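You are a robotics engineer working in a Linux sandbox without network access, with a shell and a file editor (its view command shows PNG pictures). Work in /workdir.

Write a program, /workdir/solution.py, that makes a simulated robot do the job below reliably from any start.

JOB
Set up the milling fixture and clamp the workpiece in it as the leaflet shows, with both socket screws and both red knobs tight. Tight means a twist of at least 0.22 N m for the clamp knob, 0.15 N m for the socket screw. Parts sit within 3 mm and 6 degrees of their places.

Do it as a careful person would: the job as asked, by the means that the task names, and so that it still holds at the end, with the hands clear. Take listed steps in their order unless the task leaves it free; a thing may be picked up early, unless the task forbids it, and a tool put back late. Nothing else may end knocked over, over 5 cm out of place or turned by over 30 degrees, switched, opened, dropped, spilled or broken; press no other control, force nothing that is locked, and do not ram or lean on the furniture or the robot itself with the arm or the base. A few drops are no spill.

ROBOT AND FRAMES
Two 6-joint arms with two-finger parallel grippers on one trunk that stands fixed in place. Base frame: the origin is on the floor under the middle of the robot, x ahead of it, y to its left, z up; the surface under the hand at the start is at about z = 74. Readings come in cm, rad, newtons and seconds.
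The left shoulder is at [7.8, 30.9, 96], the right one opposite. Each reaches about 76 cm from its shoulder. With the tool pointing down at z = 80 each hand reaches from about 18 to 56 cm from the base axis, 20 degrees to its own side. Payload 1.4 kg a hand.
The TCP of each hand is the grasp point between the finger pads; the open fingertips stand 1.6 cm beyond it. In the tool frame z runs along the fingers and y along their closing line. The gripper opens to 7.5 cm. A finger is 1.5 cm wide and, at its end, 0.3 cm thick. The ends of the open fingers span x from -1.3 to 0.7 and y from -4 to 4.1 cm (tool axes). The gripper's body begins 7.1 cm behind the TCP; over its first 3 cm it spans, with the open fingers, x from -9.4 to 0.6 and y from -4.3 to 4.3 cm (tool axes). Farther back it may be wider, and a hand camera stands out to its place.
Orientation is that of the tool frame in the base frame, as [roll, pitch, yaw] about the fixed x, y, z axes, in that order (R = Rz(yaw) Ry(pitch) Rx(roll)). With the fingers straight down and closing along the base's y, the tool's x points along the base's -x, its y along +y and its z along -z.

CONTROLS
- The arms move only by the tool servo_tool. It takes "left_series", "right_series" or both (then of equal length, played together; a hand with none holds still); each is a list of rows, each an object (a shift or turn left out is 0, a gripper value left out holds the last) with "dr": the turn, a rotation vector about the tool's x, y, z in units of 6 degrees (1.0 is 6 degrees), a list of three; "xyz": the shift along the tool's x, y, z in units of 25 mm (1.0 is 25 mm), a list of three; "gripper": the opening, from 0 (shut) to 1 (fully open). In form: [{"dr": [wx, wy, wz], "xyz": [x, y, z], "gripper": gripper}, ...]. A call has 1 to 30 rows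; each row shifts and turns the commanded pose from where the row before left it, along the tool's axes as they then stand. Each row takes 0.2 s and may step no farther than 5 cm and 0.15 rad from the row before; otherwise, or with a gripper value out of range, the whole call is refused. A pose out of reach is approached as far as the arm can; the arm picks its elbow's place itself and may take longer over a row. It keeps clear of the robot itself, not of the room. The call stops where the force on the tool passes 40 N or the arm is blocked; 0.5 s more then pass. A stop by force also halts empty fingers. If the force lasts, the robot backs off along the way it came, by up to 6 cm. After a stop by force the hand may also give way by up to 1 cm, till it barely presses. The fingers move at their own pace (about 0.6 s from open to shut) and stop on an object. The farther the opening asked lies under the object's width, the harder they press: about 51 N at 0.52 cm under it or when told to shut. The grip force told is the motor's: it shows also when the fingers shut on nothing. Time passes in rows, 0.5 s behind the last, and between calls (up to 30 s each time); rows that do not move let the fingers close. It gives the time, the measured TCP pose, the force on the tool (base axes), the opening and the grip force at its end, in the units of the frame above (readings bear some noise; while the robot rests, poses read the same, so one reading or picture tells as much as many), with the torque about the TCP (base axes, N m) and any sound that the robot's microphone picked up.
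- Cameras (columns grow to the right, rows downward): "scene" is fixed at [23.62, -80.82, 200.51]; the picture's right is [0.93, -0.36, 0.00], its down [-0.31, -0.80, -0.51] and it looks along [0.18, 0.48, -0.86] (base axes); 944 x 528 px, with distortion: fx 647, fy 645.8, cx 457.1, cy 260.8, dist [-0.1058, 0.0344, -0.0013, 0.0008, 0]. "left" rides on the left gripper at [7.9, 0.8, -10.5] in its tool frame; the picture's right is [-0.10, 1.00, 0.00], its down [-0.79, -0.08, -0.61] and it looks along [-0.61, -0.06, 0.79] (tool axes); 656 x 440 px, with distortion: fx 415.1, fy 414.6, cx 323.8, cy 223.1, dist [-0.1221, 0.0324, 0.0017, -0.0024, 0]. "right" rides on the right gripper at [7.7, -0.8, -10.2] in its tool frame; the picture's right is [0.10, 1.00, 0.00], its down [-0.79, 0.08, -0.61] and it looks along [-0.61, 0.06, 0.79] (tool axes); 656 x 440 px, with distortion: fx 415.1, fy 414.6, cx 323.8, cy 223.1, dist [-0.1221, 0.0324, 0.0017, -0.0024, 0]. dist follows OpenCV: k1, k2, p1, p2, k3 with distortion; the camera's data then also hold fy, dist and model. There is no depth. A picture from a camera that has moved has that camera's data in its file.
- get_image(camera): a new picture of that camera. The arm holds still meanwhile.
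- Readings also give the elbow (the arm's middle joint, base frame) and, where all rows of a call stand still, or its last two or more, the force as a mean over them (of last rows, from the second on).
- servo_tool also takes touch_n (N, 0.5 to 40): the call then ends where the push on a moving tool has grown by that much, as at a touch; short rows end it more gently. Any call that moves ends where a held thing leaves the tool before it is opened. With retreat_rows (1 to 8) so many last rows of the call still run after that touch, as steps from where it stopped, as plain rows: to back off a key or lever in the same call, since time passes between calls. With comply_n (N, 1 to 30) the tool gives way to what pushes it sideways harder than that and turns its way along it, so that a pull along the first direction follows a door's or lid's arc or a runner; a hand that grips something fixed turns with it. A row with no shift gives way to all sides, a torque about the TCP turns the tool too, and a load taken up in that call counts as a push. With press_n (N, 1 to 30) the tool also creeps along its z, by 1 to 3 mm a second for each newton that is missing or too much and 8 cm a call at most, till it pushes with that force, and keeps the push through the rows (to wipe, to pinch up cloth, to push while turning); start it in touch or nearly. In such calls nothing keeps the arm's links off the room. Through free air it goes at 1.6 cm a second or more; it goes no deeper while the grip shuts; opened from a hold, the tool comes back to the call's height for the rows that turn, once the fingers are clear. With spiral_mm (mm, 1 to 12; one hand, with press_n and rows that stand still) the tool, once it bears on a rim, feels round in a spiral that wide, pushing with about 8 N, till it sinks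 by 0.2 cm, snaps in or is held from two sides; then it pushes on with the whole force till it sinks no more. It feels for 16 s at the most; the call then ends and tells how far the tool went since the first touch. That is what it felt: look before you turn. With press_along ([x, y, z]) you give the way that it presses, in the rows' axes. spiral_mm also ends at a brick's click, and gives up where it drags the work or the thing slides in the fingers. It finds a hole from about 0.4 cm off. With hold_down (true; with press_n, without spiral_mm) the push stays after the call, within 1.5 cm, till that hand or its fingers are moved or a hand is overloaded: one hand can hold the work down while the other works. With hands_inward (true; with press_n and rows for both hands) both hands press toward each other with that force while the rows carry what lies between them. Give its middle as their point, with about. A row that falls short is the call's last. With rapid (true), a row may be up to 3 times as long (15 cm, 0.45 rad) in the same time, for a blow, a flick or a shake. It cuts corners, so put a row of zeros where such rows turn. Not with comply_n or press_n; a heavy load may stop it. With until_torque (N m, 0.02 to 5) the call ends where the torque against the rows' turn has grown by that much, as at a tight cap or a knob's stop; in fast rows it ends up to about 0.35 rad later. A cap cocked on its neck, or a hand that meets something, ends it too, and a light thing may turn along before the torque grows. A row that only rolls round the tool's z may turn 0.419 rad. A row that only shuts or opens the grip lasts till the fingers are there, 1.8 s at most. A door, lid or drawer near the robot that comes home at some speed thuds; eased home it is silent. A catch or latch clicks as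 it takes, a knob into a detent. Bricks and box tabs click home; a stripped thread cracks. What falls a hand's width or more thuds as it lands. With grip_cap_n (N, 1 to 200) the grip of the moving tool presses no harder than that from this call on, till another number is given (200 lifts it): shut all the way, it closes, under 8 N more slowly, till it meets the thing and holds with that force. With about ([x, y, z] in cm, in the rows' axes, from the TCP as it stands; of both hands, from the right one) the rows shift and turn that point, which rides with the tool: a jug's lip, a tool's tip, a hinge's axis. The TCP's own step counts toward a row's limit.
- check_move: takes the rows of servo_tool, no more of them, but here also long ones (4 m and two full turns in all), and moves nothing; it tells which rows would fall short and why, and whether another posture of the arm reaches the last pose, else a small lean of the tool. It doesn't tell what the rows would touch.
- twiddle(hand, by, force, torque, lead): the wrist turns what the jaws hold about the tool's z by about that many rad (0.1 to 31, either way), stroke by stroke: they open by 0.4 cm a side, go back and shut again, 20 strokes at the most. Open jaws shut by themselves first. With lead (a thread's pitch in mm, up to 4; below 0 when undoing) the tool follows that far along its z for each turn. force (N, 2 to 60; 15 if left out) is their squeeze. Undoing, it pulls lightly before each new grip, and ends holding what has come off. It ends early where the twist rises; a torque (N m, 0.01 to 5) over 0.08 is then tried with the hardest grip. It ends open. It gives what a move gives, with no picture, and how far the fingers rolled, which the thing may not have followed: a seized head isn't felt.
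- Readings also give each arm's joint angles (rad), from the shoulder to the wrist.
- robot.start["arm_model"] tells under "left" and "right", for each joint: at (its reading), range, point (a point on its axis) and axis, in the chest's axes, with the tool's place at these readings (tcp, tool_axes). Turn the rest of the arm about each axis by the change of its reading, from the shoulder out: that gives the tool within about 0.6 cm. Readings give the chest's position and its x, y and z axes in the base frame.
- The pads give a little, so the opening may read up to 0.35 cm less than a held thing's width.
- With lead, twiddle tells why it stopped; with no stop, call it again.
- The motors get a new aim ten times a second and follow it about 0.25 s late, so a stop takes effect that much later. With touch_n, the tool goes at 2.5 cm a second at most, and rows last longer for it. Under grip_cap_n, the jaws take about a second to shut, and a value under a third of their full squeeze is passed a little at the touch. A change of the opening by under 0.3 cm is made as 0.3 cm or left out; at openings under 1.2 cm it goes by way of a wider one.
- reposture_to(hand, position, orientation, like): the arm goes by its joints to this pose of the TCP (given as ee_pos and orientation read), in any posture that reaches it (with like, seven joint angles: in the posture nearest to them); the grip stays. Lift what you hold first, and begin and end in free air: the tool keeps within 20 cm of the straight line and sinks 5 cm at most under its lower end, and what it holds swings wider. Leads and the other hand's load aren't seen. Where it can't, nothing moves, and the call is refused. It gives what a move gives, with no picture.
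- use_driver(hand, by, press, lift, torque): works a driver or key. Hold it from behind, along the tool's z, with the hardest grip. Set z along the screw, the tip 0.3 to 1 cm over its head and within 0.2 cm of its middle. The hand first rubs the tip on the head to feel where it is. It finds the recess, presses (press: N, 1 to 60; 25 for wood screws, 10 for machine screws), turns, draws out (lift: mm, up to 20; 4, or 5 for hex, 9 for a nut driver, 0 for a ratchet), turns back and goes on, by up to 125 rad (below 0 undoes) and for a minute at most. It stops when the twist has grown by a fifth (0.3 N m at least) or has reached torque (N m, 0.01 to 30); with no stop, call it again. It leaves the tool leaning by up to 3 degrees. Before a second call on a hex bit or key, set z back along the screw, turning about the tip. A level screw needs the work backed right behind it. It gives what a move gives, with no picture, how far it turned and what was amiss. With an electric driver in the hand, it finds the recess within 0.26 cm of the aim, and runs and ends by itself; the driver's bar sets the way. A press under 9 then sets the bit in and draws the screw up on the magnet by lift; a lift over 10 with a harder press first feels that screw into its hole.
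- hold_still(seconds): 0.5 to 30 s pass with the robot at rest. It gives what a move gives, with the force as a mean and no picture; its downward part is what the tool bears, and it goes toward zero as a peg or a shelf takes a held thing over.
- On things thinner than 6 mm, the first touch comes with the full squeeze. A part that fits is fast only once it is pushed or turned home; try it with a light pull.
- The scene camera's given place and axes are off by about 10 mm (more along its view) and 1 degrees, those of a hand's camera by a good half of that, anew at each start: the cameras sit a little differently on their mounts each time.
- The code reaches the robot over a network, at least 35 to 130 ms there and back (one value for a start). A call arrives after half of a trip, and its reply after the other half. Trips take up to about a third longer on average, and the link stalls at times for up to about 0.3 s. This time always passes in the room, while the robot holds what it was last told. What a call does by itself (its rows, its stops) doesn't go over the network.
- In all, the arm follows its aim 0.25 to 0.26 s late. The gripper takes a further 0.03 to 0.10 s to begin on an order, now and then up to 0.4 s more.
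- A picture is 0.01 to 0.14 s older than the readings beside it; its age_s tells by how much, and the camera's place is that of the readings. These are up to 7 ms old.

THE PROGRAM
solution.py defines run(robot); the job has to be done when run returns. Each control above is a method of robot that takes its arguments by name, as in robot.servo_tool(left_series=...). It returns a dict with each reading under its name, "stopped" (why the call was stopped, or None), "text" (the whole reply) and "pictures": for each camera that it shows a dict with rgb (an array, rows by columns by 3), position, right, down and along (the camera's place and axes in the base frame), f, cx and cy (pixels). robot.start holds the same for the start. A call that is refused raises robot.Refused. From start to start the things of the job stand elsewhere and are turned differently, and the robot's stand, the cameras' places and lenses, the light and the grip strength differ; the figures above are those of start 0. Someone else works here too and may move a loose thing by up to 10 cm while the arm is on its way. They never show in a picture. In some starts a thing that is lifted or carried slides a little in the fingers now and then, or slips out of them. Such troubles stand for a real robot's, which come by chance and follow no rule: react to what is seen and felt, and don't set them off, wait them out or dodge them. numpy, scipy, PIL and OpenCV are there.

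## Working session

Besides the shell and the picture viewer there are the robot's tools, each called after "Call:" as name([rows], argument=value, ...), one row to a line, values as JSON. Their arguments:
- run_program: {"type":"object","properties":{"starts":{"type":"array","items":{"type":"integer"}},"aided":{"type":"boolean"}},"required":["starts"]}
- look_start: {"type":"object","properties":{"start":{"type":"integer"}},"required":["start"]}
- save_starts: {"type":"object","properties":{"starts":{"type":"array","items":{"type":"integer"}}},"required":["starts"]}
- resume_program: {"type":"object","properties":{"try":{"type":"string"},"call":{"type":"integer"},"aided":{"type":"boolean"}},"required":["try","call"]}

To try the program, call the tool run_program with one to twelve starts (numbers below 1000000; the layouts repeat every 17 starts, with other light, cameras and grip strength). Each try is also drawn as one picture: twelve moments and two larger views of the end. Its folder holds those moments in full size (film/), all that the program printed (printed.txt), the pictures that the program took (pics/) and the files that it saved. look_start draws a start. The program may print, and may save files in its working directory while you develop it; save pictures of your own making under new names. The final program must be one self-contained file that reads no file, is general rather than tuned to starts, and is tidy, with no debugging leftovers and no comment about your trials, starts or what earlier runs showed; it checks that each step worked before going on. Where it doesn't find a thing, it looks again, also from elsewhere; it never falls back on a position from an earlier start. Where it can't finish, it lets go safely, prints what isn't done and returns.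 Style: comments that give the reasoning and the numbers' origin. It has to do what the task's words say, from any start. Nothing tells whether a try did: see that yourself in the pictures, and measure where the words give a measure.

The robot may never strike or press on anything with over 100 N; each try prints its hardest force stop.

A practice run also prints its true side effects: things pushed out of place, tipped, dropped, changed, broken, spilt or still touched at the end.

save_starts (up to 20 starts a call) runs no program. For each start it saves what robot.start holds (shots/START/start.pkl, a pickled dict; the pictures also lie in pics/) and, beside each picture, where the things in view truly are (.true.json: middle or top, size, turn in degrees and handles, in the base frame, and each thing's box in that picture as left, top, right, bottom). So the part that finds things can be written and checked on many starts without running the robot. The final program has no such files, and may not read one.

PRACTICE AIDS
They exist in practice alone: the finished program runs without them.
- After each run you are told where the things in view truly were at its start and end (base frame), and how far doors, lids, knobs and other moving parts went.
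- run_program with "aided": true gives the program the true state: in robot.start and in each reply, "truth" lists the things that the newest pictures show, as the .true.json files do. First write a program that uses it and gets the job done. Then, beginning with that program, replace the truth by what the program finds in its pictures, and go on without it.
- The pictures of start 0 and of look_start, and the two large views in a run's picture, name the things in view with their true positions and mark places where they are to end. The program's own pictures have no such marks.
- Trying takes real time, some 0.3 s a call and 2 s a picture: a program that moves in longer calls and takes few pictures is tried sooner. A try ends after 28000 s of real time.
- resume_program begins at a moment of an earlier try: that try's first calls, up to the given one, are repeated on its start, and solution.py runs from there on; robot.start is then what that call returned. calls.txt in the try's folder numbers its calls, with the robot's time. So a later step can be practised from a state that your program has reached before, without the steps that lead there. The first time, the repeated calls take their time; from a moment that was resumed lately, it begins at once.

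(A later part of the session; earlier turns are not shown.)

```bash
cd /workdir; cat dev/src/00_head* dev/src/10_chain* dev/src/20_arm*
```

```text
"""Set up the milling fixture and clamp the workpiece, in the leaflet's order."""
import contextlib
import functools
import itertools

import cv2
import numpy as np
from scipy.optimize import least_squares
from scipy.spatial import ConvexHull
from scipy.spatial.transform import Rotation

cv2.setNumThreads(1)
EX, EY, EZ = np.eye(3)
DOWN = np.diag([-1., 1., -1.])      # fingers down, closing along y, camera toward the robot
rad = np.radians


class Trouble(Exception):
    """A step didn't work; the message says which."""


class NoWay(Trouble):
    """The arm can't get to a pose without touching something."""


class Upset(Trouble):
    """A part that was in its place has been pushed out of it."""


class Dropped(Trouble):
    """The part has slipped out of the fingers."""


# --------------------------------------------------------------------------- poses
# A pose is a 4 x 4 matrix; most helpers also take stacks of them.

def turn(axis, angle):
    """Rotation matrices about coordinate axis 0, 1 or 2."""
    angle = np.asarray(angle, float)
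    i, j = (axis + 1) % 3, (axis + 2) % 3
    R = np.zeros(angle.shape + (3, 3))
    R[..., axis, axis] = 1
    R[..., i, i] = R[..., j, j] = np.cos(angle)
    R[..., j, i] = np.sin(angle)
    R[..., i, j] = -np.sin(angle)
    return R


def rot(vector):
    return Rotation.from_rotvec(vector).as_matrix()


def rotvec(R):
    return Rotation.from_matrix(R).as_rotvec()


def pose(p=(0, 0, 0), R=np.eye(3)):
    p, R = np.asarray(p, float), np.asarray(R, float)
    T = np.zeros(np.broadcast_shapes(p.shape[:-1], R.shape[:-2]) + (4, 4))
    T[..., :3, :3], T[..., :3, 3], T[..., 3, 3] = R, p, 1
    return T


def inv(T):
    R = np.swapaxes(T[..., :3, :3], -1, -2)
    return pose(-(R @ T[..., :3, 3:])[..., 0], R)


def apply(T, X):
    """Points X (n x 3) carried by the pose or poses T."""
    return np.asarray(X, float) @ np.swapaxes(T[..., :3, :3], -1, -2) + T[..., None, :3, 3]


def shifted(T, d):
    return pose(T[..., :3, 3] + d, T[..., :3, :3])


def nudged(T, v):
    """T shifted by v[:3] and turned about its own origin by v[3:], in the outer axes."""
    return pose(T[:3, 3] + v[:3], rot(v[3:]) @ T[:3, :3])


def gap(A, B):
    """The nudge that takes B to A."""
    turned = A[..., :3, :3] @ np.swapaxes(B[..., :3, :3], -1, -2)
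    return np.concatenate([A[..., :3, 3] - B[..., :3, 3], rotvec(turned)], -1)


def about(point, R):
    """The motion that turns by R about a point."""
    return pose(point - R @ point, R)


def norm(v):
    return np.linalg.norm(v, axis=-1)


def unit(v):
    v = np.asarray(v, float)
    return v / np.maximum(norm(v), 1e-12)[..., None]


def wrap(angle, period=2 * np.pi):
    return (angle + period / 2) % period - period / 2


def attitude(heading, tilt, roll=0.):
    """Tool axes: fingers down, rolled, then tipped forward along a heading (rad)."""
    return turn(2, heading) @ turn(1, -np.asarray(tilt)) @ turn(2, roll) @ DOWN


# --------------------------------------------------------------------------- arm geometry

class Chain:
    """Closed-form kinematics of one arm, with lengths taken from robot.start["arm_model"].

    The angles used here are the same for both arms: heading, three pitches in the arm's
    plane, a swing out of that plane and the roll. The last two axes meet in one point.
    """

    def __init__(self, model, chest):
        real = [i for i, a in enumerate(model["axis"]) if norm(np.array(a)) > .5]
        point = np.array(model["point"])[real] + chest
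        axis = unit(np.array(model["axis"])[real])
        tool = pose(model["tcp"] + chest, rot(rotvec(np.array(model["tool_axes"]).T)))
        self.base = np.r_[point[0, :2], point[1, 2]]
        wrist = point[4] + axis[4] * ((point[5] - point[4]) @ axis[4])
        self.lengths = norm(np.diff([self.base, *point[1:4], wrist], axis=0))
        self.wrist = apply(inv(tool), [wrist])[0]
        now = self.angles(tool)
        sign = np.sign((self.axes(now)[1] * axis).sum(1))
        ends = now[:, None] + sign[:, None] * (np.array(model["range"])[real]
                                               - np.array(model["at"])[real, None])
        self.low, self.high = ends.min(1), ends.max(1)
        self.low[2] = .2        # the elbow stays bent: stretched, a pose no longer fixes its angle

    def joints(self, q):
        """Shoulder, elbow, wrist-pitch and wrist points for the angles q (... x 6)."""
        lean = np.cumsum(q[..., 1:4], -1)
        zero = np.zeros(q.shape[:-1] + (1,))
        out = self.lengths[0] + np.concatenate([zero, np.cumsum(self.lengths[1:] * np.sin(lean), -1)], -1)
        up = np.concatenate([zero, np.cumsum(self.lengths[1:] * np.cos(lean), -1)], -1)
        return self.base + np.stack([out * np.cos(q[..., :1]), out * np.sin(q[..., :1]), up], -1)

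    def tool(self, q):
        R = (turn(2, q[..., 0]) @ turn(1, q[..., 1:4].sum(-1) - np.pi)
             @ turn(0, q[..., 4]) @ turn(2, q[..., 5]) @ DOWN)
        return pose(self.joints(q)[..., 3, :] - R @ self.wrist, R)

    def angles(self, T):
        """The elbow-up angles for tool poses T; the elbow is 0 where they lie too far."""
        offset, upper, fore, last = self.lengths
        w = apply(T, [self.wrist])[..., 0, :] - self.base
        heading = np.arctan2(w[..., 1], w[..., 0])
        M = turn(2, -heading) @ T[..., :3, :3] @ DOWN
        pitch = np.arctan2(M[..., 0, 2], M[..., 2, 2])
        out = norm(w[..., :2]) - offset + last * np.sin(pitch)
        up = w[..., 2] + last * np.cos(pitch)
        elbow = np.arccos(np.clip((out ** 2 + up ** 2 - upper ** 2 - fore ** 2) / (2 * upper * fore), -1, 1))
        shoulder = np.arctan2(out, up) - np.arctan2(fore * np.sin(elbow), upper + fore * np.cos(elbow))
        return np.stack([heading, shoulder, elbow, pitch + np.pi - shoulder - elbow,
                         np.arcsin(np.clip(-M[..., 1, 2], -1, 1)),
                         np.arctan2(M[..., 1, 0], M[..., 1, 1])], -1)

    def raised(self, q, rise):
        """The angles with the hand `rise` cm higher; drawn in or tipped where they must be."""
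        _, upper, fore, _ = self.lengths
        out = upper * np.sin(q[..., 1]) + fore * np.sin(q[..., 1] + q[..., 2])
        up = upper * np.cos(q[..., 1]) + fore * np.cos(q[..., 1] + q[..., 2]) + rise
        bend = np.clip((out ** 2 + up ** 2 - upper ** 2 - fore ** 2) / (2 * upper * fore), -.9, 1)
        elbow = np.maximum(np.arccos(bend), np.minimum(q[..., 2], .3))
        along, across = upper + fore * np.cos(elbow), fore * np.sin(elbow)
        shoulder = np.arccos(np.clip(up / np.hypot(along, across), -1, 1)) - np.arctan2(across, along)
        pitch = np.clip(q[..., 1:4].sum(-1) - shoulder - elbow, np.minimum(q[..., 3], self.low[3] + .1),
                        np.maximum(q[..., 3], self.high[3] - .1))
        q = np.array(np.broadcast_to(q, elbow.shape + (6,)))
        q[..., 1:4] = np.stack([shoulder, elbow, pitch], -1)
        return q

    def slack(self, q):
        """How far the joint nearest to its end still is from it (rad).

        The reach that the elbow has left goes with the square of its angle.
        """
        return np.minimum(np.minimum(q - self.low, self.high - q).min(-1), (q[..., 2] ** 2 - .04) / 2)

    def axes(self, q):
        """A point on each joint's axis, and its direction."""
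        P = self.joints(q)
        plane = turn(2, q[0]) @ turn(1, q[1:4].sum() - np.pi)
        return (np.array([self.base, P[0], P[1], P[2], P[3], P[3]]),
                np.array([EZ, plane[:, 1], plane[:, 1], plane[:, 1], plane[:, 0],
                          (plane @ turn(0, q[4]))[:, 2]]))

    def jacobian(self, q, point):
        """Speed of a point of the hand (cm) and its turning, for each joint's speed."""
        at, along = self.axes(q)
        return np.vstack([np.cross(along, point - at).T, along.T])

    def levers(self, q):
        """How far the arm's weight hangs out beyond each pitch joint (m); it loads the gears."""
        lean = np.cumsum(q[..., 1:4], -1)
        reach = self.lengths[1:] * np.sin(lean) / 100
        hand = reach[..., 2] * (1 + 1.3 * np.cos(q[..., 4]))
        zero = 0 * hand
        return np.stack([zero, 1.4 * reach[..., 0] + reach[..., 1] + .6 * hand,
                         reach[..., 1] + .6 * hand, .6 * hand,
                         .06 * np.sin(q[..., 4]) * np.cos(lean[..., 2]), zero], -1)


# --------------------------------------------------------------------------- moving an arm
# All poses are in the plate's frame: origin on its top, midway between the two studs.

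TABLE = -2.                 # the plate's top lies 2 cm over the table
FULL_OPENING = 7.5
# Friction keeps a joint behind its command (rad), the more the farther the arm hangs out.
DRAG = np.array([6.5, 9, 4, 20, 18, 15]) * 1e-3
DRAG_PER_LEVER = np.array([0, 47, 50, 40, 0, 0]) * 1e-3
SAG_PER_LEVER = np.array([0, 13, 0, 0, 0, 0]) * 1e-3
STIFFNESS = np.array([90, 90, 13])      # N m / rad, of the three pitch joints
# A link stays behind the motor that pushes it: by its gear's play and by a share of the command's lead.
PLAY = np.array([2.3, 0, 0, 0, .7, 0]) * 1e-3
GIVE = np.array([.13, .055, .017, .042, .11, .09])
EASE = np.array([0, .35, .35, .35, .3, .3])                 # how far across its dead band a resting joint is eased
MOST_TRIM = np.array([20, 20, 20, 35, 30, 30]) * 1e-3
LEAST_STEP = np.array([2.5, 5, 5, 1.5, 1.5, 5]) * 1e-3      # smaller steps aren't worth a try


class Arm:
    """One arm: what it was told, what it reads, and where its hand truly is.

    Joint angles are true ones, unless they are called readings or aims.
    """

    def __init__(self, robot, side):
        start = robot.start
        self.robot, self.side = robot, side
        self.chain = Chain(start["arm_model"][side], np.round(start["chest position"], 1))
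        self.out = np.sign(self.chain.base[1])          # +1 on the left, -1 on the right
        # The calibration refines these four; the task gives the table's height as 74 cm.
        self.stand = pose([0, 0, TABLE - 74])
        self.zero, self.flex = np.zeros(6), np.zeros(6)
        self.shift = np.zeros(3)                        # what a close picture showed the calibration to miss here
        self.note(start)
        self.given_eye = self.eye = inv(self.chain.tool(self.reading)) @ camera_pose(start["pictures"][side])
        self.aim = self.goal = self.reading
        self.way = np.zeros(6)                          # the direction each joint last went
        self.trim = np.zeros((2, 6))                    # what the friction model misses here, down and up
        self.unchecked = np.inf                         # rows since the robot's command was last known exactly
        self.held = self.grasp = self.width = None      # the part in the hand, its pose there, its width
        self.failures = []                              # tool poses at which something went wrong
        self.table = None                               # the table's colour in this hand's pictures

    def note(self, reply):
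        get = lambda name: reply[f"{self.side}_{name}"]
        R = Rotation.from_euler("xyz", get("orientation")).as_matrix()
        self.reading = self.chain.angles(pose(get("ee_pos"), R))
        self.opening, self.squeeze = get("opening"), get("grasp_force")
        self.force, self.torque = np.array(get("ft_force")), np.array(get("wrist_torque"))
        self.posture = get("joint angles")

    def links(self):
        lead = self.aim - self.reading
        return self.reading - GIVE * lead - PLAY * np.tanh(lead / .0015)

    def true(self, links):
        return links + self.zero + self.flex * self.chain.levers(links)

    @property
    def q(self):
        return self.true(self.links())

    @property
    def goal(self):
        """Where the last motion was meant to end; kept as readings, to outlast a calibration."""
        return self.true(self.goal_links)

    @goal.setter
    def goal(self, q):
        self.goal_links = q - self.zero - self.flex * self.chain.levers(q - self.zero)

    def tool(self, q=None):
        return shifted(self.stand @ self.chain.tool(self.q if q is None else q), self.shift)

    def angles(self, T):
        return self.chain.angles(inv(self.stand) @ shifted(T, -self.shift))

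    def part(self):
        return self.tool() @ self.grasp

    def slack(self, q):
        return self.chain.slack(q - self.zero - self.flex * self.chain.levers(q))

    def command(self, q, way):
        """The aim that brings the joints to q when they arrive in the directions `way`."""
        lever = self.chain.levers(q - self.zero)
        drag = (DRAG + DRAG_PER_LEVER * abs(lever)) * (1 + GIVE) + PLAY
        aim = q - self.zero - (self.flex + SAG_PER_LEVER) * lever + way * drag + np.where(way > 0, *self.trim[::-1])
        if self.held:
            middle = apply(self.chain.tool(q) @ self.grasp, [self.held.shape.middle])
            out = lambda X: norm((X - self.chain.base)[..., :2])
            aim[..., 1:4] -= (out(middle) - out(self.chain.joints(q)[..., :3, :])) * self.held.shape.grams * 1e-4 / STIFFNESS
        return aim

    def send(self, aims, pace=4.5, opening=None, **options):
        """Run the aims as servo rows of `pace` cm at most; tells whether a stop ended them."""
        path = [self.aim]
        for aim in np.clip(aims, self.chain.low + .005, self.chain.high - .005):
            for count in itertools.count(1):
                steps = np.linspace(path[-1], aim, count + 1)
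                T = self.chain.tool(steps)
                step = gap(T[1:], T[:-1])
                if norm(step[:, :3]).max() < pace and norm(step[:, 3:]).max() < .14:
                    break
            path += list(steps[1:])
        T = self.chain.tool(np.array(path))
        rows = [{"xyz": (d[:3, 3] / 2.5).tolist(), "dr": (rotvec(d[:3, :3]) / rad(6)).tolist()}
                for d in inv(T[:-1]) @ T[1:]]
        if opening is not None:
            rows[0]["gripper"] = float(np.clip(opening / FULL_OPENING, 0, 1))
        self.unchecked += len(rows)
        for first in range(0, len(rows), 30):
            reply = self.robot.servo_tool(**{self.side + "_series": rows[first:first + 30]}, **options)
            self.note(reply)
            self.aim = path[min(first + 30, len(rows))]
            if reply["stopped"] or "out of reach" in reply["text"] or abs(self.aim - self.reading).max() > .3:
                # The robot has put its command about where the tool is.
                self.aim, self.unchecked = self.reading, np.inf
                self.goal, self.way = self.q, np.zeros(6)
                self.check_hold("left the tool" in reply["text"])
                return True
            self.check_hold()
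        return False

    def check_hold(self, gone=False):
        """Shut fingers that have lost their part close farther."""
        if self.held and (gone or self.opening < self.width - .6):
            raise Dropped(f"the {self.held.shape.name} slipped out of the fingers")

    def resync(self):
        """In free air, make the robot's command equal to the one tracked here; row by row they drift apart."""
        if self.unchecked > 150:
            T = self.chain.tool(self.aim)
            try:
                self.note(self.robot.reposture_to(
                    hand=self.side, position=T[:3, 3].tolist(), like=self.posture,
                    orientation=Rotation.from_matrix(T[:3, :3]).as_euler("xyz").tolist()))
                self.unchecked = 0
            except self.robot.Refused:
                pass

    def follow(self, path, **options):
        """Go through joint angles, each aim ahead of its joint by that joint's friction."""
        aims = []
        for q in path:
            way = np.where(abs(q - self.goal) > 1e-3, np.sign(q - self.goal), self.way)
            if (way != self.way).any():
                aims.append(self.command(self.goal, way))
            aims.append(self.command(q, way))
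            self.goal, self.way = q, way
        return self.send(aims, **options)

    def line(self, T, step=1.):
        """Joint angles along the straight way from the present goal to the pose T."""
        start = self.tool(self.goal)
        whole = gap(T, start)
        count = int(max(norm(whole[:3]) / step, norm(whole[3:]) / .1)) + 1
        return self.angles(np.array([nudged(start, whole * k / count) for k in range(1, count + 1)]))

    def step(self, change, rows=1, learn=True):
        """Move some joints a little from where they are. The others are eased, or they would creep on."""
        moving = abs(change) > LEAST_STEP
        self.way = np.where(moving, np.sign(change), self.way)
        ramp = np.linspace(self.q, self.q + change, rows + 1)[np.r_[rows == 1:rows + 1, rows, rows]]
        eased = np.where(EASE, (1 - EASE) * self.command(self.q, self.way) + EASE * self.command(self.q, -self.way), self.aim)
        before = self.reading
        stopped = self.send(np.where(moving, self.command(ramp, self.way), eased))
        if learn and not stopped:
            stuck = (self.reading - before) * self.way < .2 * abs(change)
            short = np.clip((self.aim - self.command(self.q, self.way)) * self.way, np.where(stuck, .004, -.012), .012) * self.way * moving
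            self.trim[(self.way > 0).astype(int), np.arange(6)] += short * np.where(short * self.way > 0, .9, .5)
            self.trim = self.trim.clip(-MOST_TRIM, MOST_TRIM)
        self.goal = self.q
        return stopped

    def slide(self, T, **options):
        """Go slowly and straight to a pose nearby."""
        change = self.angles(T) - self.q
        return self.step(change, int(norm(gap(T, self.tool())[:3]) / .45) + 1, **options)

    def speeds(self, point, q=None):
        """How a point that rides with the hand moves, and how the hand turns, with each joint."""
        return self.chain.jacobian(self.q if q is None else q, apply(inv(self.stand), [point])[0])

    def poise(self, T, point, height, within=.05, yaw=.03):
        """Hover so that the shoulder alone would bring a point of the hand down to where T has it.

        One joint's arc is exact, however much it sticks and slips. The wrist, which takes the
        finest steps, aims that arc; the large joints help only where it would tilt the hand
        by over 1.5 degrees. The aim is to be `within` cm, the heading within `yaw` rad.
        """
        J = self.speeds(point, self.angles(T))
        for lean in rad([0, 2, 4, 6]):      # leaning forward makes up for some missing reach
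            target = self.angles(about(point, rot(-lean * J[3:, 1])) @ T)
            if self.slack(target) > .015:
                break
        else:
            raise NoWay("the arm doesn't reach that far")
        T = self.tool(target)
        own = apply(inv(T), [point])
        rise = np.eye(6)[1] / J[2, 1]
        weights = np.array([1, 1, 1, .4, .4, within / yaw])
        wrist = [1, 3, 4, 5]
        for attempt in range(16):
            landed, over = self.q, apply(self.tool(), own)[0, 2] - point[2]
            for _ in range(3):
                landed = landed - rise * (apply(self.tool(landed), own)[0, 2] - point[2])
            miss = np.r_[apply(self.tool(landed), own)[0] - point, gap(self.tool(landed), T)[3:]]
            change = np.zeros(6)
            change[wrist] = np.linalg.lstsq(weights[:, None] * J[:, wrist], -weights * miss, rcond=None)[0]
            ease = 1 + max(attempt - 4, 0) * .15
            DEV['poise'] = (attempt, miss[:2].round(2), (miss[3:] * 57).round(1), round(over, 2))
            if norm((miss + J @ change)[3:]) > .026 * ease or over > height + 1:
                change = (target + rise * (height + .2) - self.q) * .9
            elif norm(miss[:2]) > within * ease or abs(miss[5]) > yaw * ease:
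                change[1] = 0
                change *= .85
                if over + J[2] @ change < height / 2:
                    change = rise * (height - over - J[2] @ change)
            else:
                return
            if self.step(change):
                raise Trouble("the hand met something on its way")
        if norm(miss[:2]) > within + .4:
            raise Trouble("the hand doesn't settle over its aim")

    def lower(self, point, z):
        """Bring a point that rides with the hand down to the height z, by the shoulder alone."""
        self.step(np.eye(6)[1] * (z - point[2]) / self.speeds(point)[2, 1], int(abs(z - point[2]) / .3) + 1, False)

    def wiggle(self, size):
        """Swing the two soft wrist joints once round a circle of `size` rad, and come back."""
        aim, angle = self.aim, np.arange(1, 11) * np.pi / 4
        aims = np.tile(aim - self.way * DRAG * [0, 0, 0, 1, 1, 0], (10, 1))
        aims[:, 3:5] += size * np.c_[np.cos(angle), 1.3 * np.sin(angle)]
        return self.send(np.vstack([aims, aim, aim]))

    def grip(self, opening, force=200):
        """Move the fingers to an opening (cm), pressing with `force` N at most."""
        reply = self.robot.servo_tool(
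            **{self.side + "_series": [{"gripper": float(np.clip(opening / FULL_OPENING, 0, 1))}]},
            grip_cap_n=force)
        self.note(reply)
        return self.opening

    def look(self):
        """A picture, once the soft joints have come to rest: it is older than its readings."""
        self.note(self.robot.hold_still(seconds=.9))
        shot = self.robot.get_image(camera=self.side)["pictures"][self.side]
        self.reading = self.chain.angles(camera_pose(shot) @ inv(self.given_eye))
        return View(self, shot)
```

```bash
cd /workdir; cat dev/src/30_view* dev/src/40_shapes*
```

```text
# --------------------------------------------------------------------------- pictures

GAMMA = 2.2


def camera_pose(shot):
    axes = np.array([shot["right"], shot["down"], shot["along"]], float).T
    return pose(shot["position"], rot(rotvec(axes)))


class Picture:
    """A pinhole picture. It has `camera`, `focal`, `middle`, `size`, `image` and `open`."""

    def pixels(self, X):
        """Pixels of points in the camera's frame."""
        return X[..., :2] / np.maximum(X[..., 2:], .5) * self.focal + self.middle

    def project(self, X):
        return self.pixels(apply(inv(self.camera), X))

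    def rays(self, pixels):
        """Directions in the camera's frame."""
        flat = (np.asarray(pixels, float) - self.middle) / self.focal
        return np.concatenate([flat, np.ones(flat.shape[:-1] + (1,))], -1)

    def on_level(self, pixels, z):
        """Where the pixels' rays meet the height z."""
        C = self.camera
        d = self.rays(pixels) @ C[:3, :3].T
        return C[:3, 3] + d * ((z - C[2, 3]) / np.minimum(d[..., 2:], -1e-3))

    def shows(self, X):
        return sample(self.open, self.project(X), cv2.INTER_NEAREST) > 0

    def paint(self, clouds, grow=0):
        """A mask of the outlines of convex point clouds, given in the camera's frame."""
        mask = np.zeros(self.size[::-1], np.uint8)
        for X in clouds:
            if X[:, 2].max() > 1:
                hull = cv2.convexHull(np.round(self.pixels(X) * 8).astype(np.int32))
                cv2.fillConvexPoly(mask, hull, 1, shift=3)
                if grow:
                    cv2.polylines(mask, [hull], True, 1, 2 * grow + 1, shift=3)
        return mask

    def covered(self, things, grow=0):
        seen = inv(self.camera)
        return self.paint([apply(seen @ thing.T, piece.points) for thing in things for piece in thing.shape.pieces], grow)


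class View(Picture):
    """A hand camera's picture, freed of distortion, with the arm's state at that time."""

    BORDER = np.array([36, 24])     # room for the corners, which the undistortion draws out

    def __init__(self, arm, shot):
        self.arm, self.links, self.opening = arm, arm.links(), arm.opening
        self.mend = pose(arm.shift)     # what the calibration misses here
        self.focal = np.array([shot["f"], shot["fy"]])
        self.middle = np.array([shot["cx"], shot["cy"]]) + self.BORDER
        self.size = np.array(shot["rgb"].shape[1::-1]) + 2 * self.BORDER
        lens = lambda c: np.array([[shot["f"], 0, c[0]], [0, shot["fy"], c[1]], [0, 0, 1]])
        maps = cv2.initUndistortRectifyMap(lens(self.middle - self.BORDER), np.array(shot["dist"], float),
                                           None, lens(self.middle), tuple(self.size), cv2.CV_32FC1)
        rgb = np.ascontiguousarray(shot["rgb"], np.uint8)
        self.rgb = cv2.remap(rgb, *maps, cv2.INTER_CUBIC, borderMode=cv2.BORDER_REPLICATE)
        self.inside = cv2.remap(np.ones(rgb.shape[:2], np.uint8), *maps, cv2.INTER_NEAREST) > 0

    @property
    def tool(self):
        return self.mend @ self.arm.stand @ self.arm.chain.tool(self.arm.true(self.links))

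    @property
    def camera(self):
        return self.tool @ self.arm.eye

    def free(self, grow):
        """The pixels that the hand itself doesn't cover."""
        return self.inside & (self.paint([apply(inv(self.arm.eye), X) for X in hand_outline(self.opening)], grow) == 0)

    def open(self):
        return self.free(4)

    def image(self):
        return cv2.GaussianBlur(self.rgb.astype(np.float32) ** GAMMA, (0, 0), .7) ** (1 / GAMMA)


class Patch(Picture):
    """A view redrawn on the xy plane of a frame, `half` cm to each side, `step` cm a pixel."""

    def __init__(self, view, frame, half, step):
        self.view, self.frame, self.step = view, frame, step
        camera = view.camera
        eye = apply(inv(frame), [camera[:3, 3]])[0]
        self.camera = pose(camera[:3, 3], frame[:3, :3] * [1, -1, -1])
        self.size = 2 * np.ceil(np.broadcast_to(half, 2) / step).astype(int) + 1
        self.focal, self.middle = eye[2] / step, (self.size - 1) / 2 + eye[:2] * [1, -1] / step
        ends = np.array([[0, 0], [1, 0], [1, 1], [0, 1]], np.float32) * self.size
        seen = self.rays(ends) @ self.camera[:3, :3].T @ camera[:3, :3]
        square = (seen * np.r_[view.focal, 1] + seen[:, 2:] * np.r_[view.middle, 0])
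        self.warp = np.linalg.lstsq(np.c_[ends, np.ones(4)], square, rcond=None)[0].T
        self.fine = int(np.clip(step * view.focal[0] / norm(eye) + .5, 1, 5))
        ahead = np.tensordot(self.warp[2, :2], np.meshgrid(*map(np.arange, self.size)), 1) + self.warp[2, 2] > 0
        self.open = (self.redrawn(view.open) > .9) & ahead

    def redrawn(self, image):
        """Drawn finer first and then averaged, so that nothing thin is lost."""
        k = self.fine
        warp = self.warp @ [[1 / k, 0, .5 / k - .5], [0, 1 / k, .5 / k - .5], [0, 0, 1]]
        fine = cv2.warpPerspective(image.astype(np.float32, copy=False), warp, tuple(self.size * k),
                                   flags=cv2.INTER_LINEAR | cv2.WARP_INVERSE_MAP)
        return cv2.resize(fine, tuple(self.size), interpolation=cv2.INTER_AREA)

    def image(self):
        return self.redrawn(self.view.image)

    def place(self, column, row):
        return apply(self.frame, [level((np.array([column, row]) - (self.size - 1) / 2) * [1, -1] * self.step)])[0]


def sample(image, pixels, method=cv2.INTER_LINEAR):
    """The image's values at pixels (... x 2); 0 outside it."""
    flat = np.asarray(pixels, np.float32).reshape(-1, 2)
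    wide = np.resize(flat, (len(flat) // 1024 + 1, 1024, 2))     # remap takes no longer rows
    values = cv2.remap(image.view(np.uint8) if image.dtype == bool else image, wide, None, method)
    return values.reshape(-1, *image.shape[2:])[:len(flat)].reshape(pixels.shape[:-1] + image.shape[2:])


def coloured(image, table, colour):
    """The pixels of a colour. Judged against the table's, which takes out light and cast.

    The bounds lie between the clusters that the things form in log(R/G) and log(B/G).
    """
    shade = image / table + .03
    red, blue, light = np.log(shade[..., 0] / shade[..., 1]), np.log(shade[..., 2] / shade[..., 1]), shade.mean(-1)
    grey = (abs(red) < .3) & (abs(blue) < .3)
    return {"red": (red > .45) & (blue > -.35),
            "blue": (blue > .35) & (red < -.15),
            "yellow": (blue < -.62) & (red > .05),
            "wood": (blue > -.7) & (blue < -.17) & (red > .14) & (red < .6),
            "black": grey & (light < np.where(red + blue > .08, .7, .45)),
            "steel": grey & (red + blue > .07) & (light > .35),
            "table": (abs(red) < .04) & (abs(blue) < .05) & (light > .45)}[colour]


def find_edges(image, pixels, normals, contrast, reach):
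    """Search along each normal for a clear step nearby; gives its offset (px) and its height.

    `contrast` weighs the channels of a step outward; where it is zero any step counts.
    """
    offsets = np.arange(-reach - 1, reach + 1.01, .5)
    along = normals[:, None, ::-1] * [1, -1]
    across = pixels[:, None] + offsets[:, None] * normals[:, None]
    profile = sum(sample(image, across + k * along) ** GAMMA for k in (-1, 0, 1)) / 3
    # Only in linear light does a blurred edge stay in its place; the scale is kept as in the picture.
    profile /= GAMMA * (profile.mean(1, keepdims=True) + 500) ** (1 - 1 / GAMMA)
    slope = profile[:, 2:] - profile[:, :-2]
    step = np.where(contrast.any(1)[:, None], (slope * contrast[:, None]).sum(2), norm(slope))
    a, b, c = step[:, :-2], step[:, 1:-1], step[:, 2:]
    peaks = np.where((b >= a) & (b >= c) & (b > 0), b, 0)
    row, best = np.arange(len(step)), (peaks / (peaks + 25) * np.exp(-(offsets[2:-2] / reach) ** 2)).argmax(1)
    a, b, c = a[row, best], b[row, best], c[row, best]
    return offsets[best + 2] + .5 * np.clip(.5 * (a - c) / np.minimum(a - 2 * b + c, -1e-6), -1, 1), peaks[row, best]


def edge_rows(view, camera, X, normals, pivot):
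    """How far points move along their picture normals (px) for a nudge about the pivot."""
    Y = apply(inv(camera), X)
    flat = normals * view.focal / Y[:, 2:]
    g = np.c_[flat, -(flat * Y[:, :2]).sum(1) / Y[:, 2]] @ camera[:3, :3].T
    return np.c_[g, np.cross(X - pivot, g)]


# --------------------------------------------------------------------------- shapes
# All sizes (cm) were measured on the things themselves. The plate, in its own frame:

POST_HOLES = np.array([[0, 10.8], [0, -10.8]])          # blue rings
PIN_HOLES = np.array([[1.5, 3.8], [-1.5, -3.8]])        # yellow rings
BUTTON_HOLES = np.array([[-1.5, 3.8], [1.5, -3.8]])     # black rings
BALL_HOLES = np.array([[6.6, -5.8]])                    # white ring
TAPPED_HOLES = np.array([[6.6, 6.4], [6.6, 2.8]])
STUDS = np.array([[0, 7.8], [0, -7.8]])
HOLES = np.vstack([POST_HOLES, PIN_HOLES, BUTTON_HOLES, BALL_HOLES, TAPPED_HOLES])
PLATE_X, PLATE_Y = (-5, 9), (-13, 13)
RING_RADIUS, RING_HEIGHT = .87, .06
STUD_TOP = 6.03

# A finger, in the tool frame, is a plate: straight on the camera's side, slanting on the other.
FINGER = np.array([[1.6, -.7, .3],          # z, its edge away from the camera, thickness
                   [-1, -3.2, .6],
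                   [-5, -7.3, 1.9],
                   [-7.1, -9.4, 1.9]])
FINGER_EDGE = .7
FINGERTIPS = np.array([[.62, -3.9, 1.48], [.62, 3.9, 1.48]])    # the open fingers' corners


def level(xy, z=0.):
    xy = np.asarray(xy, float)
    return np.concatenate([xy, np.full(xy.shape[:-1] + (1,), z)], -1)


def circle(count):
    angle = np.arange(count) * 2 * np.pi / count
    return np.c_[np.cos(angle), np.sin(angle), 0 * angle]


def corners(x, y, z):
    return np.array(list(itertools.product(x, y, z)), float)


def hand_outline(opening):
    """Convex point clouds that cover what the hand camera sees of the hand."""
    clouds = [corners((-9.4, 1.3), (-6, 6), (-5.9, -9))]
    for side in (-1, 1):
        rings = [corners((back, FINGER_EDGE), side * (opening / 2 + np.array([0, thick])), [z])
                 for z, back, thick in FINGER]
        clouds += [np.vstack(pair) for pair in zip(rings, rings[1:])]
    return clouds


def lowest_corner(R, opening):
    """The fingertips' lowest corner, from the TCP, for tool axes R (... x 3 x 3)."""
    z, back, thick = FINGER[0]
    ends = corners((back, FINGER_EDGE), np.array([-1, 1]) * (opening / 2 + thick), [z]) @ np.swapaxes(R, -1, -2)
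    return np.take_along_axis(ends, ends[..., 2:].argmin(-2, keepdims=True), -2)[..., 0, :]


def hand_balls(opening, shut=None):
    """Balls (x, y, z, radius) that fill the hand, its fingers anywhere from `shut` to `opening`.

    Those far from the fingertips are 0.6 cm too large: small turns move them more.
    """
    balls = []
    inner = opening if shut is None else shut
    for z in (1.45, 1, .5, 0, -.6, -1.3, -2.1, -3, -4, -5.2, -6.4):
        back, thick = (np.interp(-z, -FINGER[:, 0], FINGER[:, k]) for k in (1, 2))
        r = thick / 2
        for x in np.linspace(back + r, FINGER_EDGE - r, int((FINGER_EDGE - back) / (.45 + 1.2 * r)) + 2):
            for y in np.linspace(inner, opening, int((opening - inner) / (1.2 + 2 * r) + .9) + 1) / 2 + r:
                balls += [[x, y, z, r], [x, -y, z, r]]
    balls += [[*p, 2.1] for p in corners(np.linspace(-7.9, -.8, 4), np.linspace(-4, 4, 5), [-8.6])]
    balls += [[-4.4, 0, z, 4.6] for z in (-13, -16.6)]                      # motor and wrist
    balls += [[*(p @ turn(1, rad(37.6)) + [8.6, 0, -11.4]), 1] for p in corners((-.8, .8), (-1.4, 0, 1.4), (-.8, .8))]   # camera
    balls += [[x, 0, -12.5, 2] for x in (1.5, 4, 6.5)]                      # its stalk
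    return np.array(balls)


class Piece:
    """A convex piece of a thing, with its faces' planes and points along its edges."""

    def __init__(self, colour, points, turned=False):
        self.colour, self.points, self.turned = colour, np.asarray(points, float), turned
        low, high = self.points.min(0), self.points.max(0)
        self.middle, self.half = (low + high) / 2, (high - low) / 2
        hull = ConvexHull(self.points)
        self.planes = np.unique(hull.equations.round(6), axis=0)
        # Each row of `edges`: a point, the edge's direction and length there, its two faces' normals.
        edges = []
        for face, corner in np.argwhere(hull.neighbors > np.arange(len(hull.neighbors))[:, None]):
            normals = hull.equations[[face, hull.neighbors[face, corner]], :3]
            if normals[0] @ normals[1] < .9999:
                a, b = self.points[np.delete(hull.simplices[face], corner)]
                count = min(int(norm(b - a) / .2) + 1, 40)
                edges += [np.r_[a + (b - a) * (k + .5) / count, (b - a) / count, normals.ravel()] for k in range(count)]
        self.edges = np.array(edges)

    def distance(self, X):
        """Distance of points from the box or cylinder round the piece; below 0 inside."""
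        if self.colour == "paper":
            return (X @ self.planes[:, :3].T + self.planes[:, 3]).max(-1)
        d = abs(X - self.middle)
        if self.turned:
            d = np.stack([np.hypot(d[..., 0], d[..., 1]), d[..., 2]], -1) - self.half[::2]
        else:
            d = d - self.half
        return norm(np.maximum(d, 0)) + np.minimum(d.max(-1), 0)

    def hides(self, eye, X):
        """Whether the piece lies between the eye and each point."""
        height = self.planes[:, :3] @ eye + self.planes[:, 3] + .02
        slope = (X - eye) @ self.planes[:, :3].T
        with np.errstate(divide="ignore", invalid="ignore"):
            crossing = -height / slope
        enters = np.where(slope < 0, crossing, 0).max(1, initial=0)
        return enters < np.where(slope >= 0, crossing, 1).min(1, initial=1)


def turned(colour, *profile, at=(0, 0)):
    """A piece from its (radius, height) pairs."""
    return Piece(colour, np.vstack([r * circle(24) + [*at, z] for r, z in profile]), True)


def block(colour, x, y, z):
    return Piece(colour, corners(x, y, z))


def box(colour, length, width, height):
    return block(colour, (-length / 2, length / 2), (-width / 2, width / 2), (0, height))


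class Shape:
    """A kind of thing, the right way up, with the origin in the middle of its underside.

    `holes` are (x, y, radius), right through. `folds` is how many turned copies look the
    same; 0 for a round thing. `rests` are the (roll, pitch) in degrees at which it can lie.
    """

    def __init__(self, name, pieces, holes=(), folds=1, rests=(), colour=None, grams=0):
        self.name, self.pieces, self.holes, self.folds, self.grams = name, pieces, holes, folds, grams
        self.rests = [turn(1, rad(pitch)) @ turn(0, rad(roll)) for roll, pitch in ((0, 0), *rests)]
        self.colour = colour or pieces[-1].colour
        self.points = np.vstack([piece.points for piece in pieces])
        self.middle = (self.points.min(0) + self.points.max(0)) / 2
        self.radius = norm(self.points - self.middle).max()
        self.height = self.points[:, 2].max()
        ring = circle(20)
        rims = [np.c_[[x, y, z] + r * ring, np.cross(EZ, ring) * r * np.pi / 10, np.tile(np.r_[up, up], (20, 1))]
                for x, y, r in holes for z, up in ((self.height, EZ), (0, -EZ))]
        # Bare steel mirrors the table and hardly shows: beside a coloured piece its edges count half.
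        faint = lambda piece: np.repeat([1, .5 if piece.colour == "steel" != self.colour else 1, 1, 1], 3)
        self.edges = np.vstack([piece.edges * faint(piece) for piece in pieces] + rims)
        # Some points all over its outside, for the clearance when it is carried.
        self.skin = self.edges[np.unique(np.round(self.edges[:, :3] / .7), axis=0, return_index=True)[1], :3]

    def resting(self, R, place):
        """The pose with the axes R whose middle is over `place` and whose lowest point is at its height."""
        T = pose(place - R @ self.middle, R)
        return shifted(T, EZ * (place[2] - apply(T, self.points)[:, 2].min()))

    def attitudes(self, step=10, rests=None):
        """The different ways it can lie, every so many degrees."""
        for rest in rests or self.rests:
            span = 360 if abs(rest[2, 2]) < .99 else 360 / self.folds if self.folds else 1
            yield from turn(2, rad(np.arange(0, span, step))) @ rest

    def outline(self, eye):
        """The edges that show from a point: outlines, creases over 35 degrees and holes' rims."""
        X, first, second = self.edges[:, :3], self.edges[:, 6:9], self.edges[:, 9:]
        a, b = ((eye - X) * first).sum(1) > 0, ((eye - X) * second).sum(1) > 0
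        bend = (first * second).sum(1)
        edges = self.edges[(a != b) | (a & ((bend < .82) | (bend > .9999)))]
        for piece in self.pieces if len(self.pieces) > 1 else ():
            edges = edges[~piece.hides(eye, edges[:, :3])]
        return edges


class Thing:
    def __init__(self, shape, T):
        self.shape, self.T = shape, T

    @property
    def middle(self):
        return apply(self.T, [self.shape.middle])[0]

    def distance(self, X):
        X = apply(inv(self.T), X)
        return np.min([piece.distance(X) for piece in self.shape.pieces], axis=0)

    def hides(self, eye, X):
        eye, X = apply(inv(self.T), [eye])[0], apply(inv(self.T), X)
        return np.any([piece.hides(eye, X) for piece in self.shape.pieces], axis=0)


def peg(name, colour, top, *more):
    """The pins, buttons, posts and the ball all have the same shank and the same collar."""
    return Shape(name, [turned("steel", (.42, 0), (.5, .08), (.5, 1.2)), turned(colour, (.8, 1.2), (.8, top)), *more],
                 folds=0, rests=[(0, 90)] + [(0, 180)] * (not more), colour=colour)


BUTTON = peg("rest button", "black", 2.4)
POST = peg("heel post", "blue", 4.2)
PIN = peg("shoulder pin", "yellow", 2.4, turned("yellow", (.49, 2.4), (.49, 3.3), (.42, 3.6), (.27, 3.9)))
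BALL = peg("tooling ball", "steel", 2.4, turned("steel", (.3, 2.4), (.3, 3.1)),
           turned("steel", *[(.6 * np.sin(a), 3.6 - .6 * np.cos(a)) for a in np.linspace(.4, 2.95, 7)]))
SCREW = Shape("socket screw", [turned("black", (.27, 0), (.39, .12), (.39, 2.2)), turned("black", (.65, 2.2), (.65, 3))],
              folds=0, rests=[(0, 81), (0, 180)])
WASHER = Shape("washer", [turned("yellow", (1.1, 0), (1.1, .8))], [(0, 0, .47)], folds=0)
LOBES = circle(48) * (1.65 + .15 * np.cos(np.arange(48) * np.pi / 4))[:, None]
KNOB = Shape("clamp knob", [turned("steel", (.9, 0), (.9, 1.1)),
                            Piece("red", np.vstack([size * LOBES + z * EZ for size, z in
                                                    ((.92, 1.1), (1, 1.23), (1, 2.2), (.9, 2.4))]), True)],
             folds=6, rests=[(0, 180), (90, 0)])
# A convex piece spans the hollows between the lobes; no edge is to be seen there.
KNOB.edges = KNOB.edges[(np.cos(6 * np.arctan2(*KNOB.edges[:, 1::-1].T)) > -.1) | (norm(KNOB.edges[:, :2]) < 1)]
BLOCK = Shape("setting block", [box("yellow", 6, 2.4, 1.6)], [(-1.8, 0, .5), (1.8, 0, .5)], folds=2, rests=[(90, 0)])
WORKPIECE = Shape("workpiece", [box("steel", 11.2, 5.6, 1.8)], [(0, 0, 1.5), (3.8, -1.5, .55), (-3.8, 1.5, .55)],
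                  folds=2, grams=280)       # the only part whose weight matters
STRAP = Shape("strap clamp", [Piece("black", np.vstack([corners((-4.1, 3.5), (-1.2, 1.2), (0, .6)),     # nose at +x
                                                        corners((-4.1, 2.3), (-1.2, 1.2), [1.2])]))],
              [(0, 0, .53)])
FLAT = (WASHER, BLOCK, WORKPIECE, STRAP)

# Things that are only in the way.
PLUG_BLOCK = Shape("plug block", [box("wood", 18, 8.8, 2)], folds=2)
KEY_BLOCK = Shape("key block", [box("wood", 17, 5, 3)], folds=2)
KEY = Shape("hex key", [turned("steel", (.35, 0), (.35, 8.2)), block("yellow", (-3.6, 3.6), (-.9, .9), (8.2, 10))], folds=2)
LEAFLET = Shape("leaflet", [Piece("paper", np.vstack([corners((0, 20), (-21.5, 21.5), [0]),     # from its foot
                                                      corners((12, 14), (-21.5, 21.5), [27])]))])
PLATE = Shape("plate", [block("plate", PLATE_X, PLATE_Y, (TABLE, 0)),
                        block("plate", PLATE_X, (-15, 15), (TABLE, TABLE + .6))])
RING = Shape("ring", [turned("white", (RING_RADIUS, 0), (RING_RADIUS, RING_HEIGHT))])
STUD = Shape("stud", [turned("steel", (.39, 0), (.39, STUD_TOP - .18), (.29, STUD_TOP))])
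TRUNK = Shape("trunk", [block("black", (-15, 18.5), (-44, 44), (0, 91)),    # in the base frame
                        block("black", (-15, 6), (-7, 7), (0, 170))])
HAND = Shape("hand", [block("black", (-9.4, 1), (-6, 6), (-21, 1.6)), block("black", (0, 10), (-2, 2), (-14, -10))])
# Until it has been looked at, all up to 14 cm over the table or over 62 cm ahead counts as taken.
UNSEEN = Shape("unseen", [block("black", (18, 120), (-120, 120), (0, 88)),
                          block("black", (62, 120), (-120, 120), (0, 170))])
```

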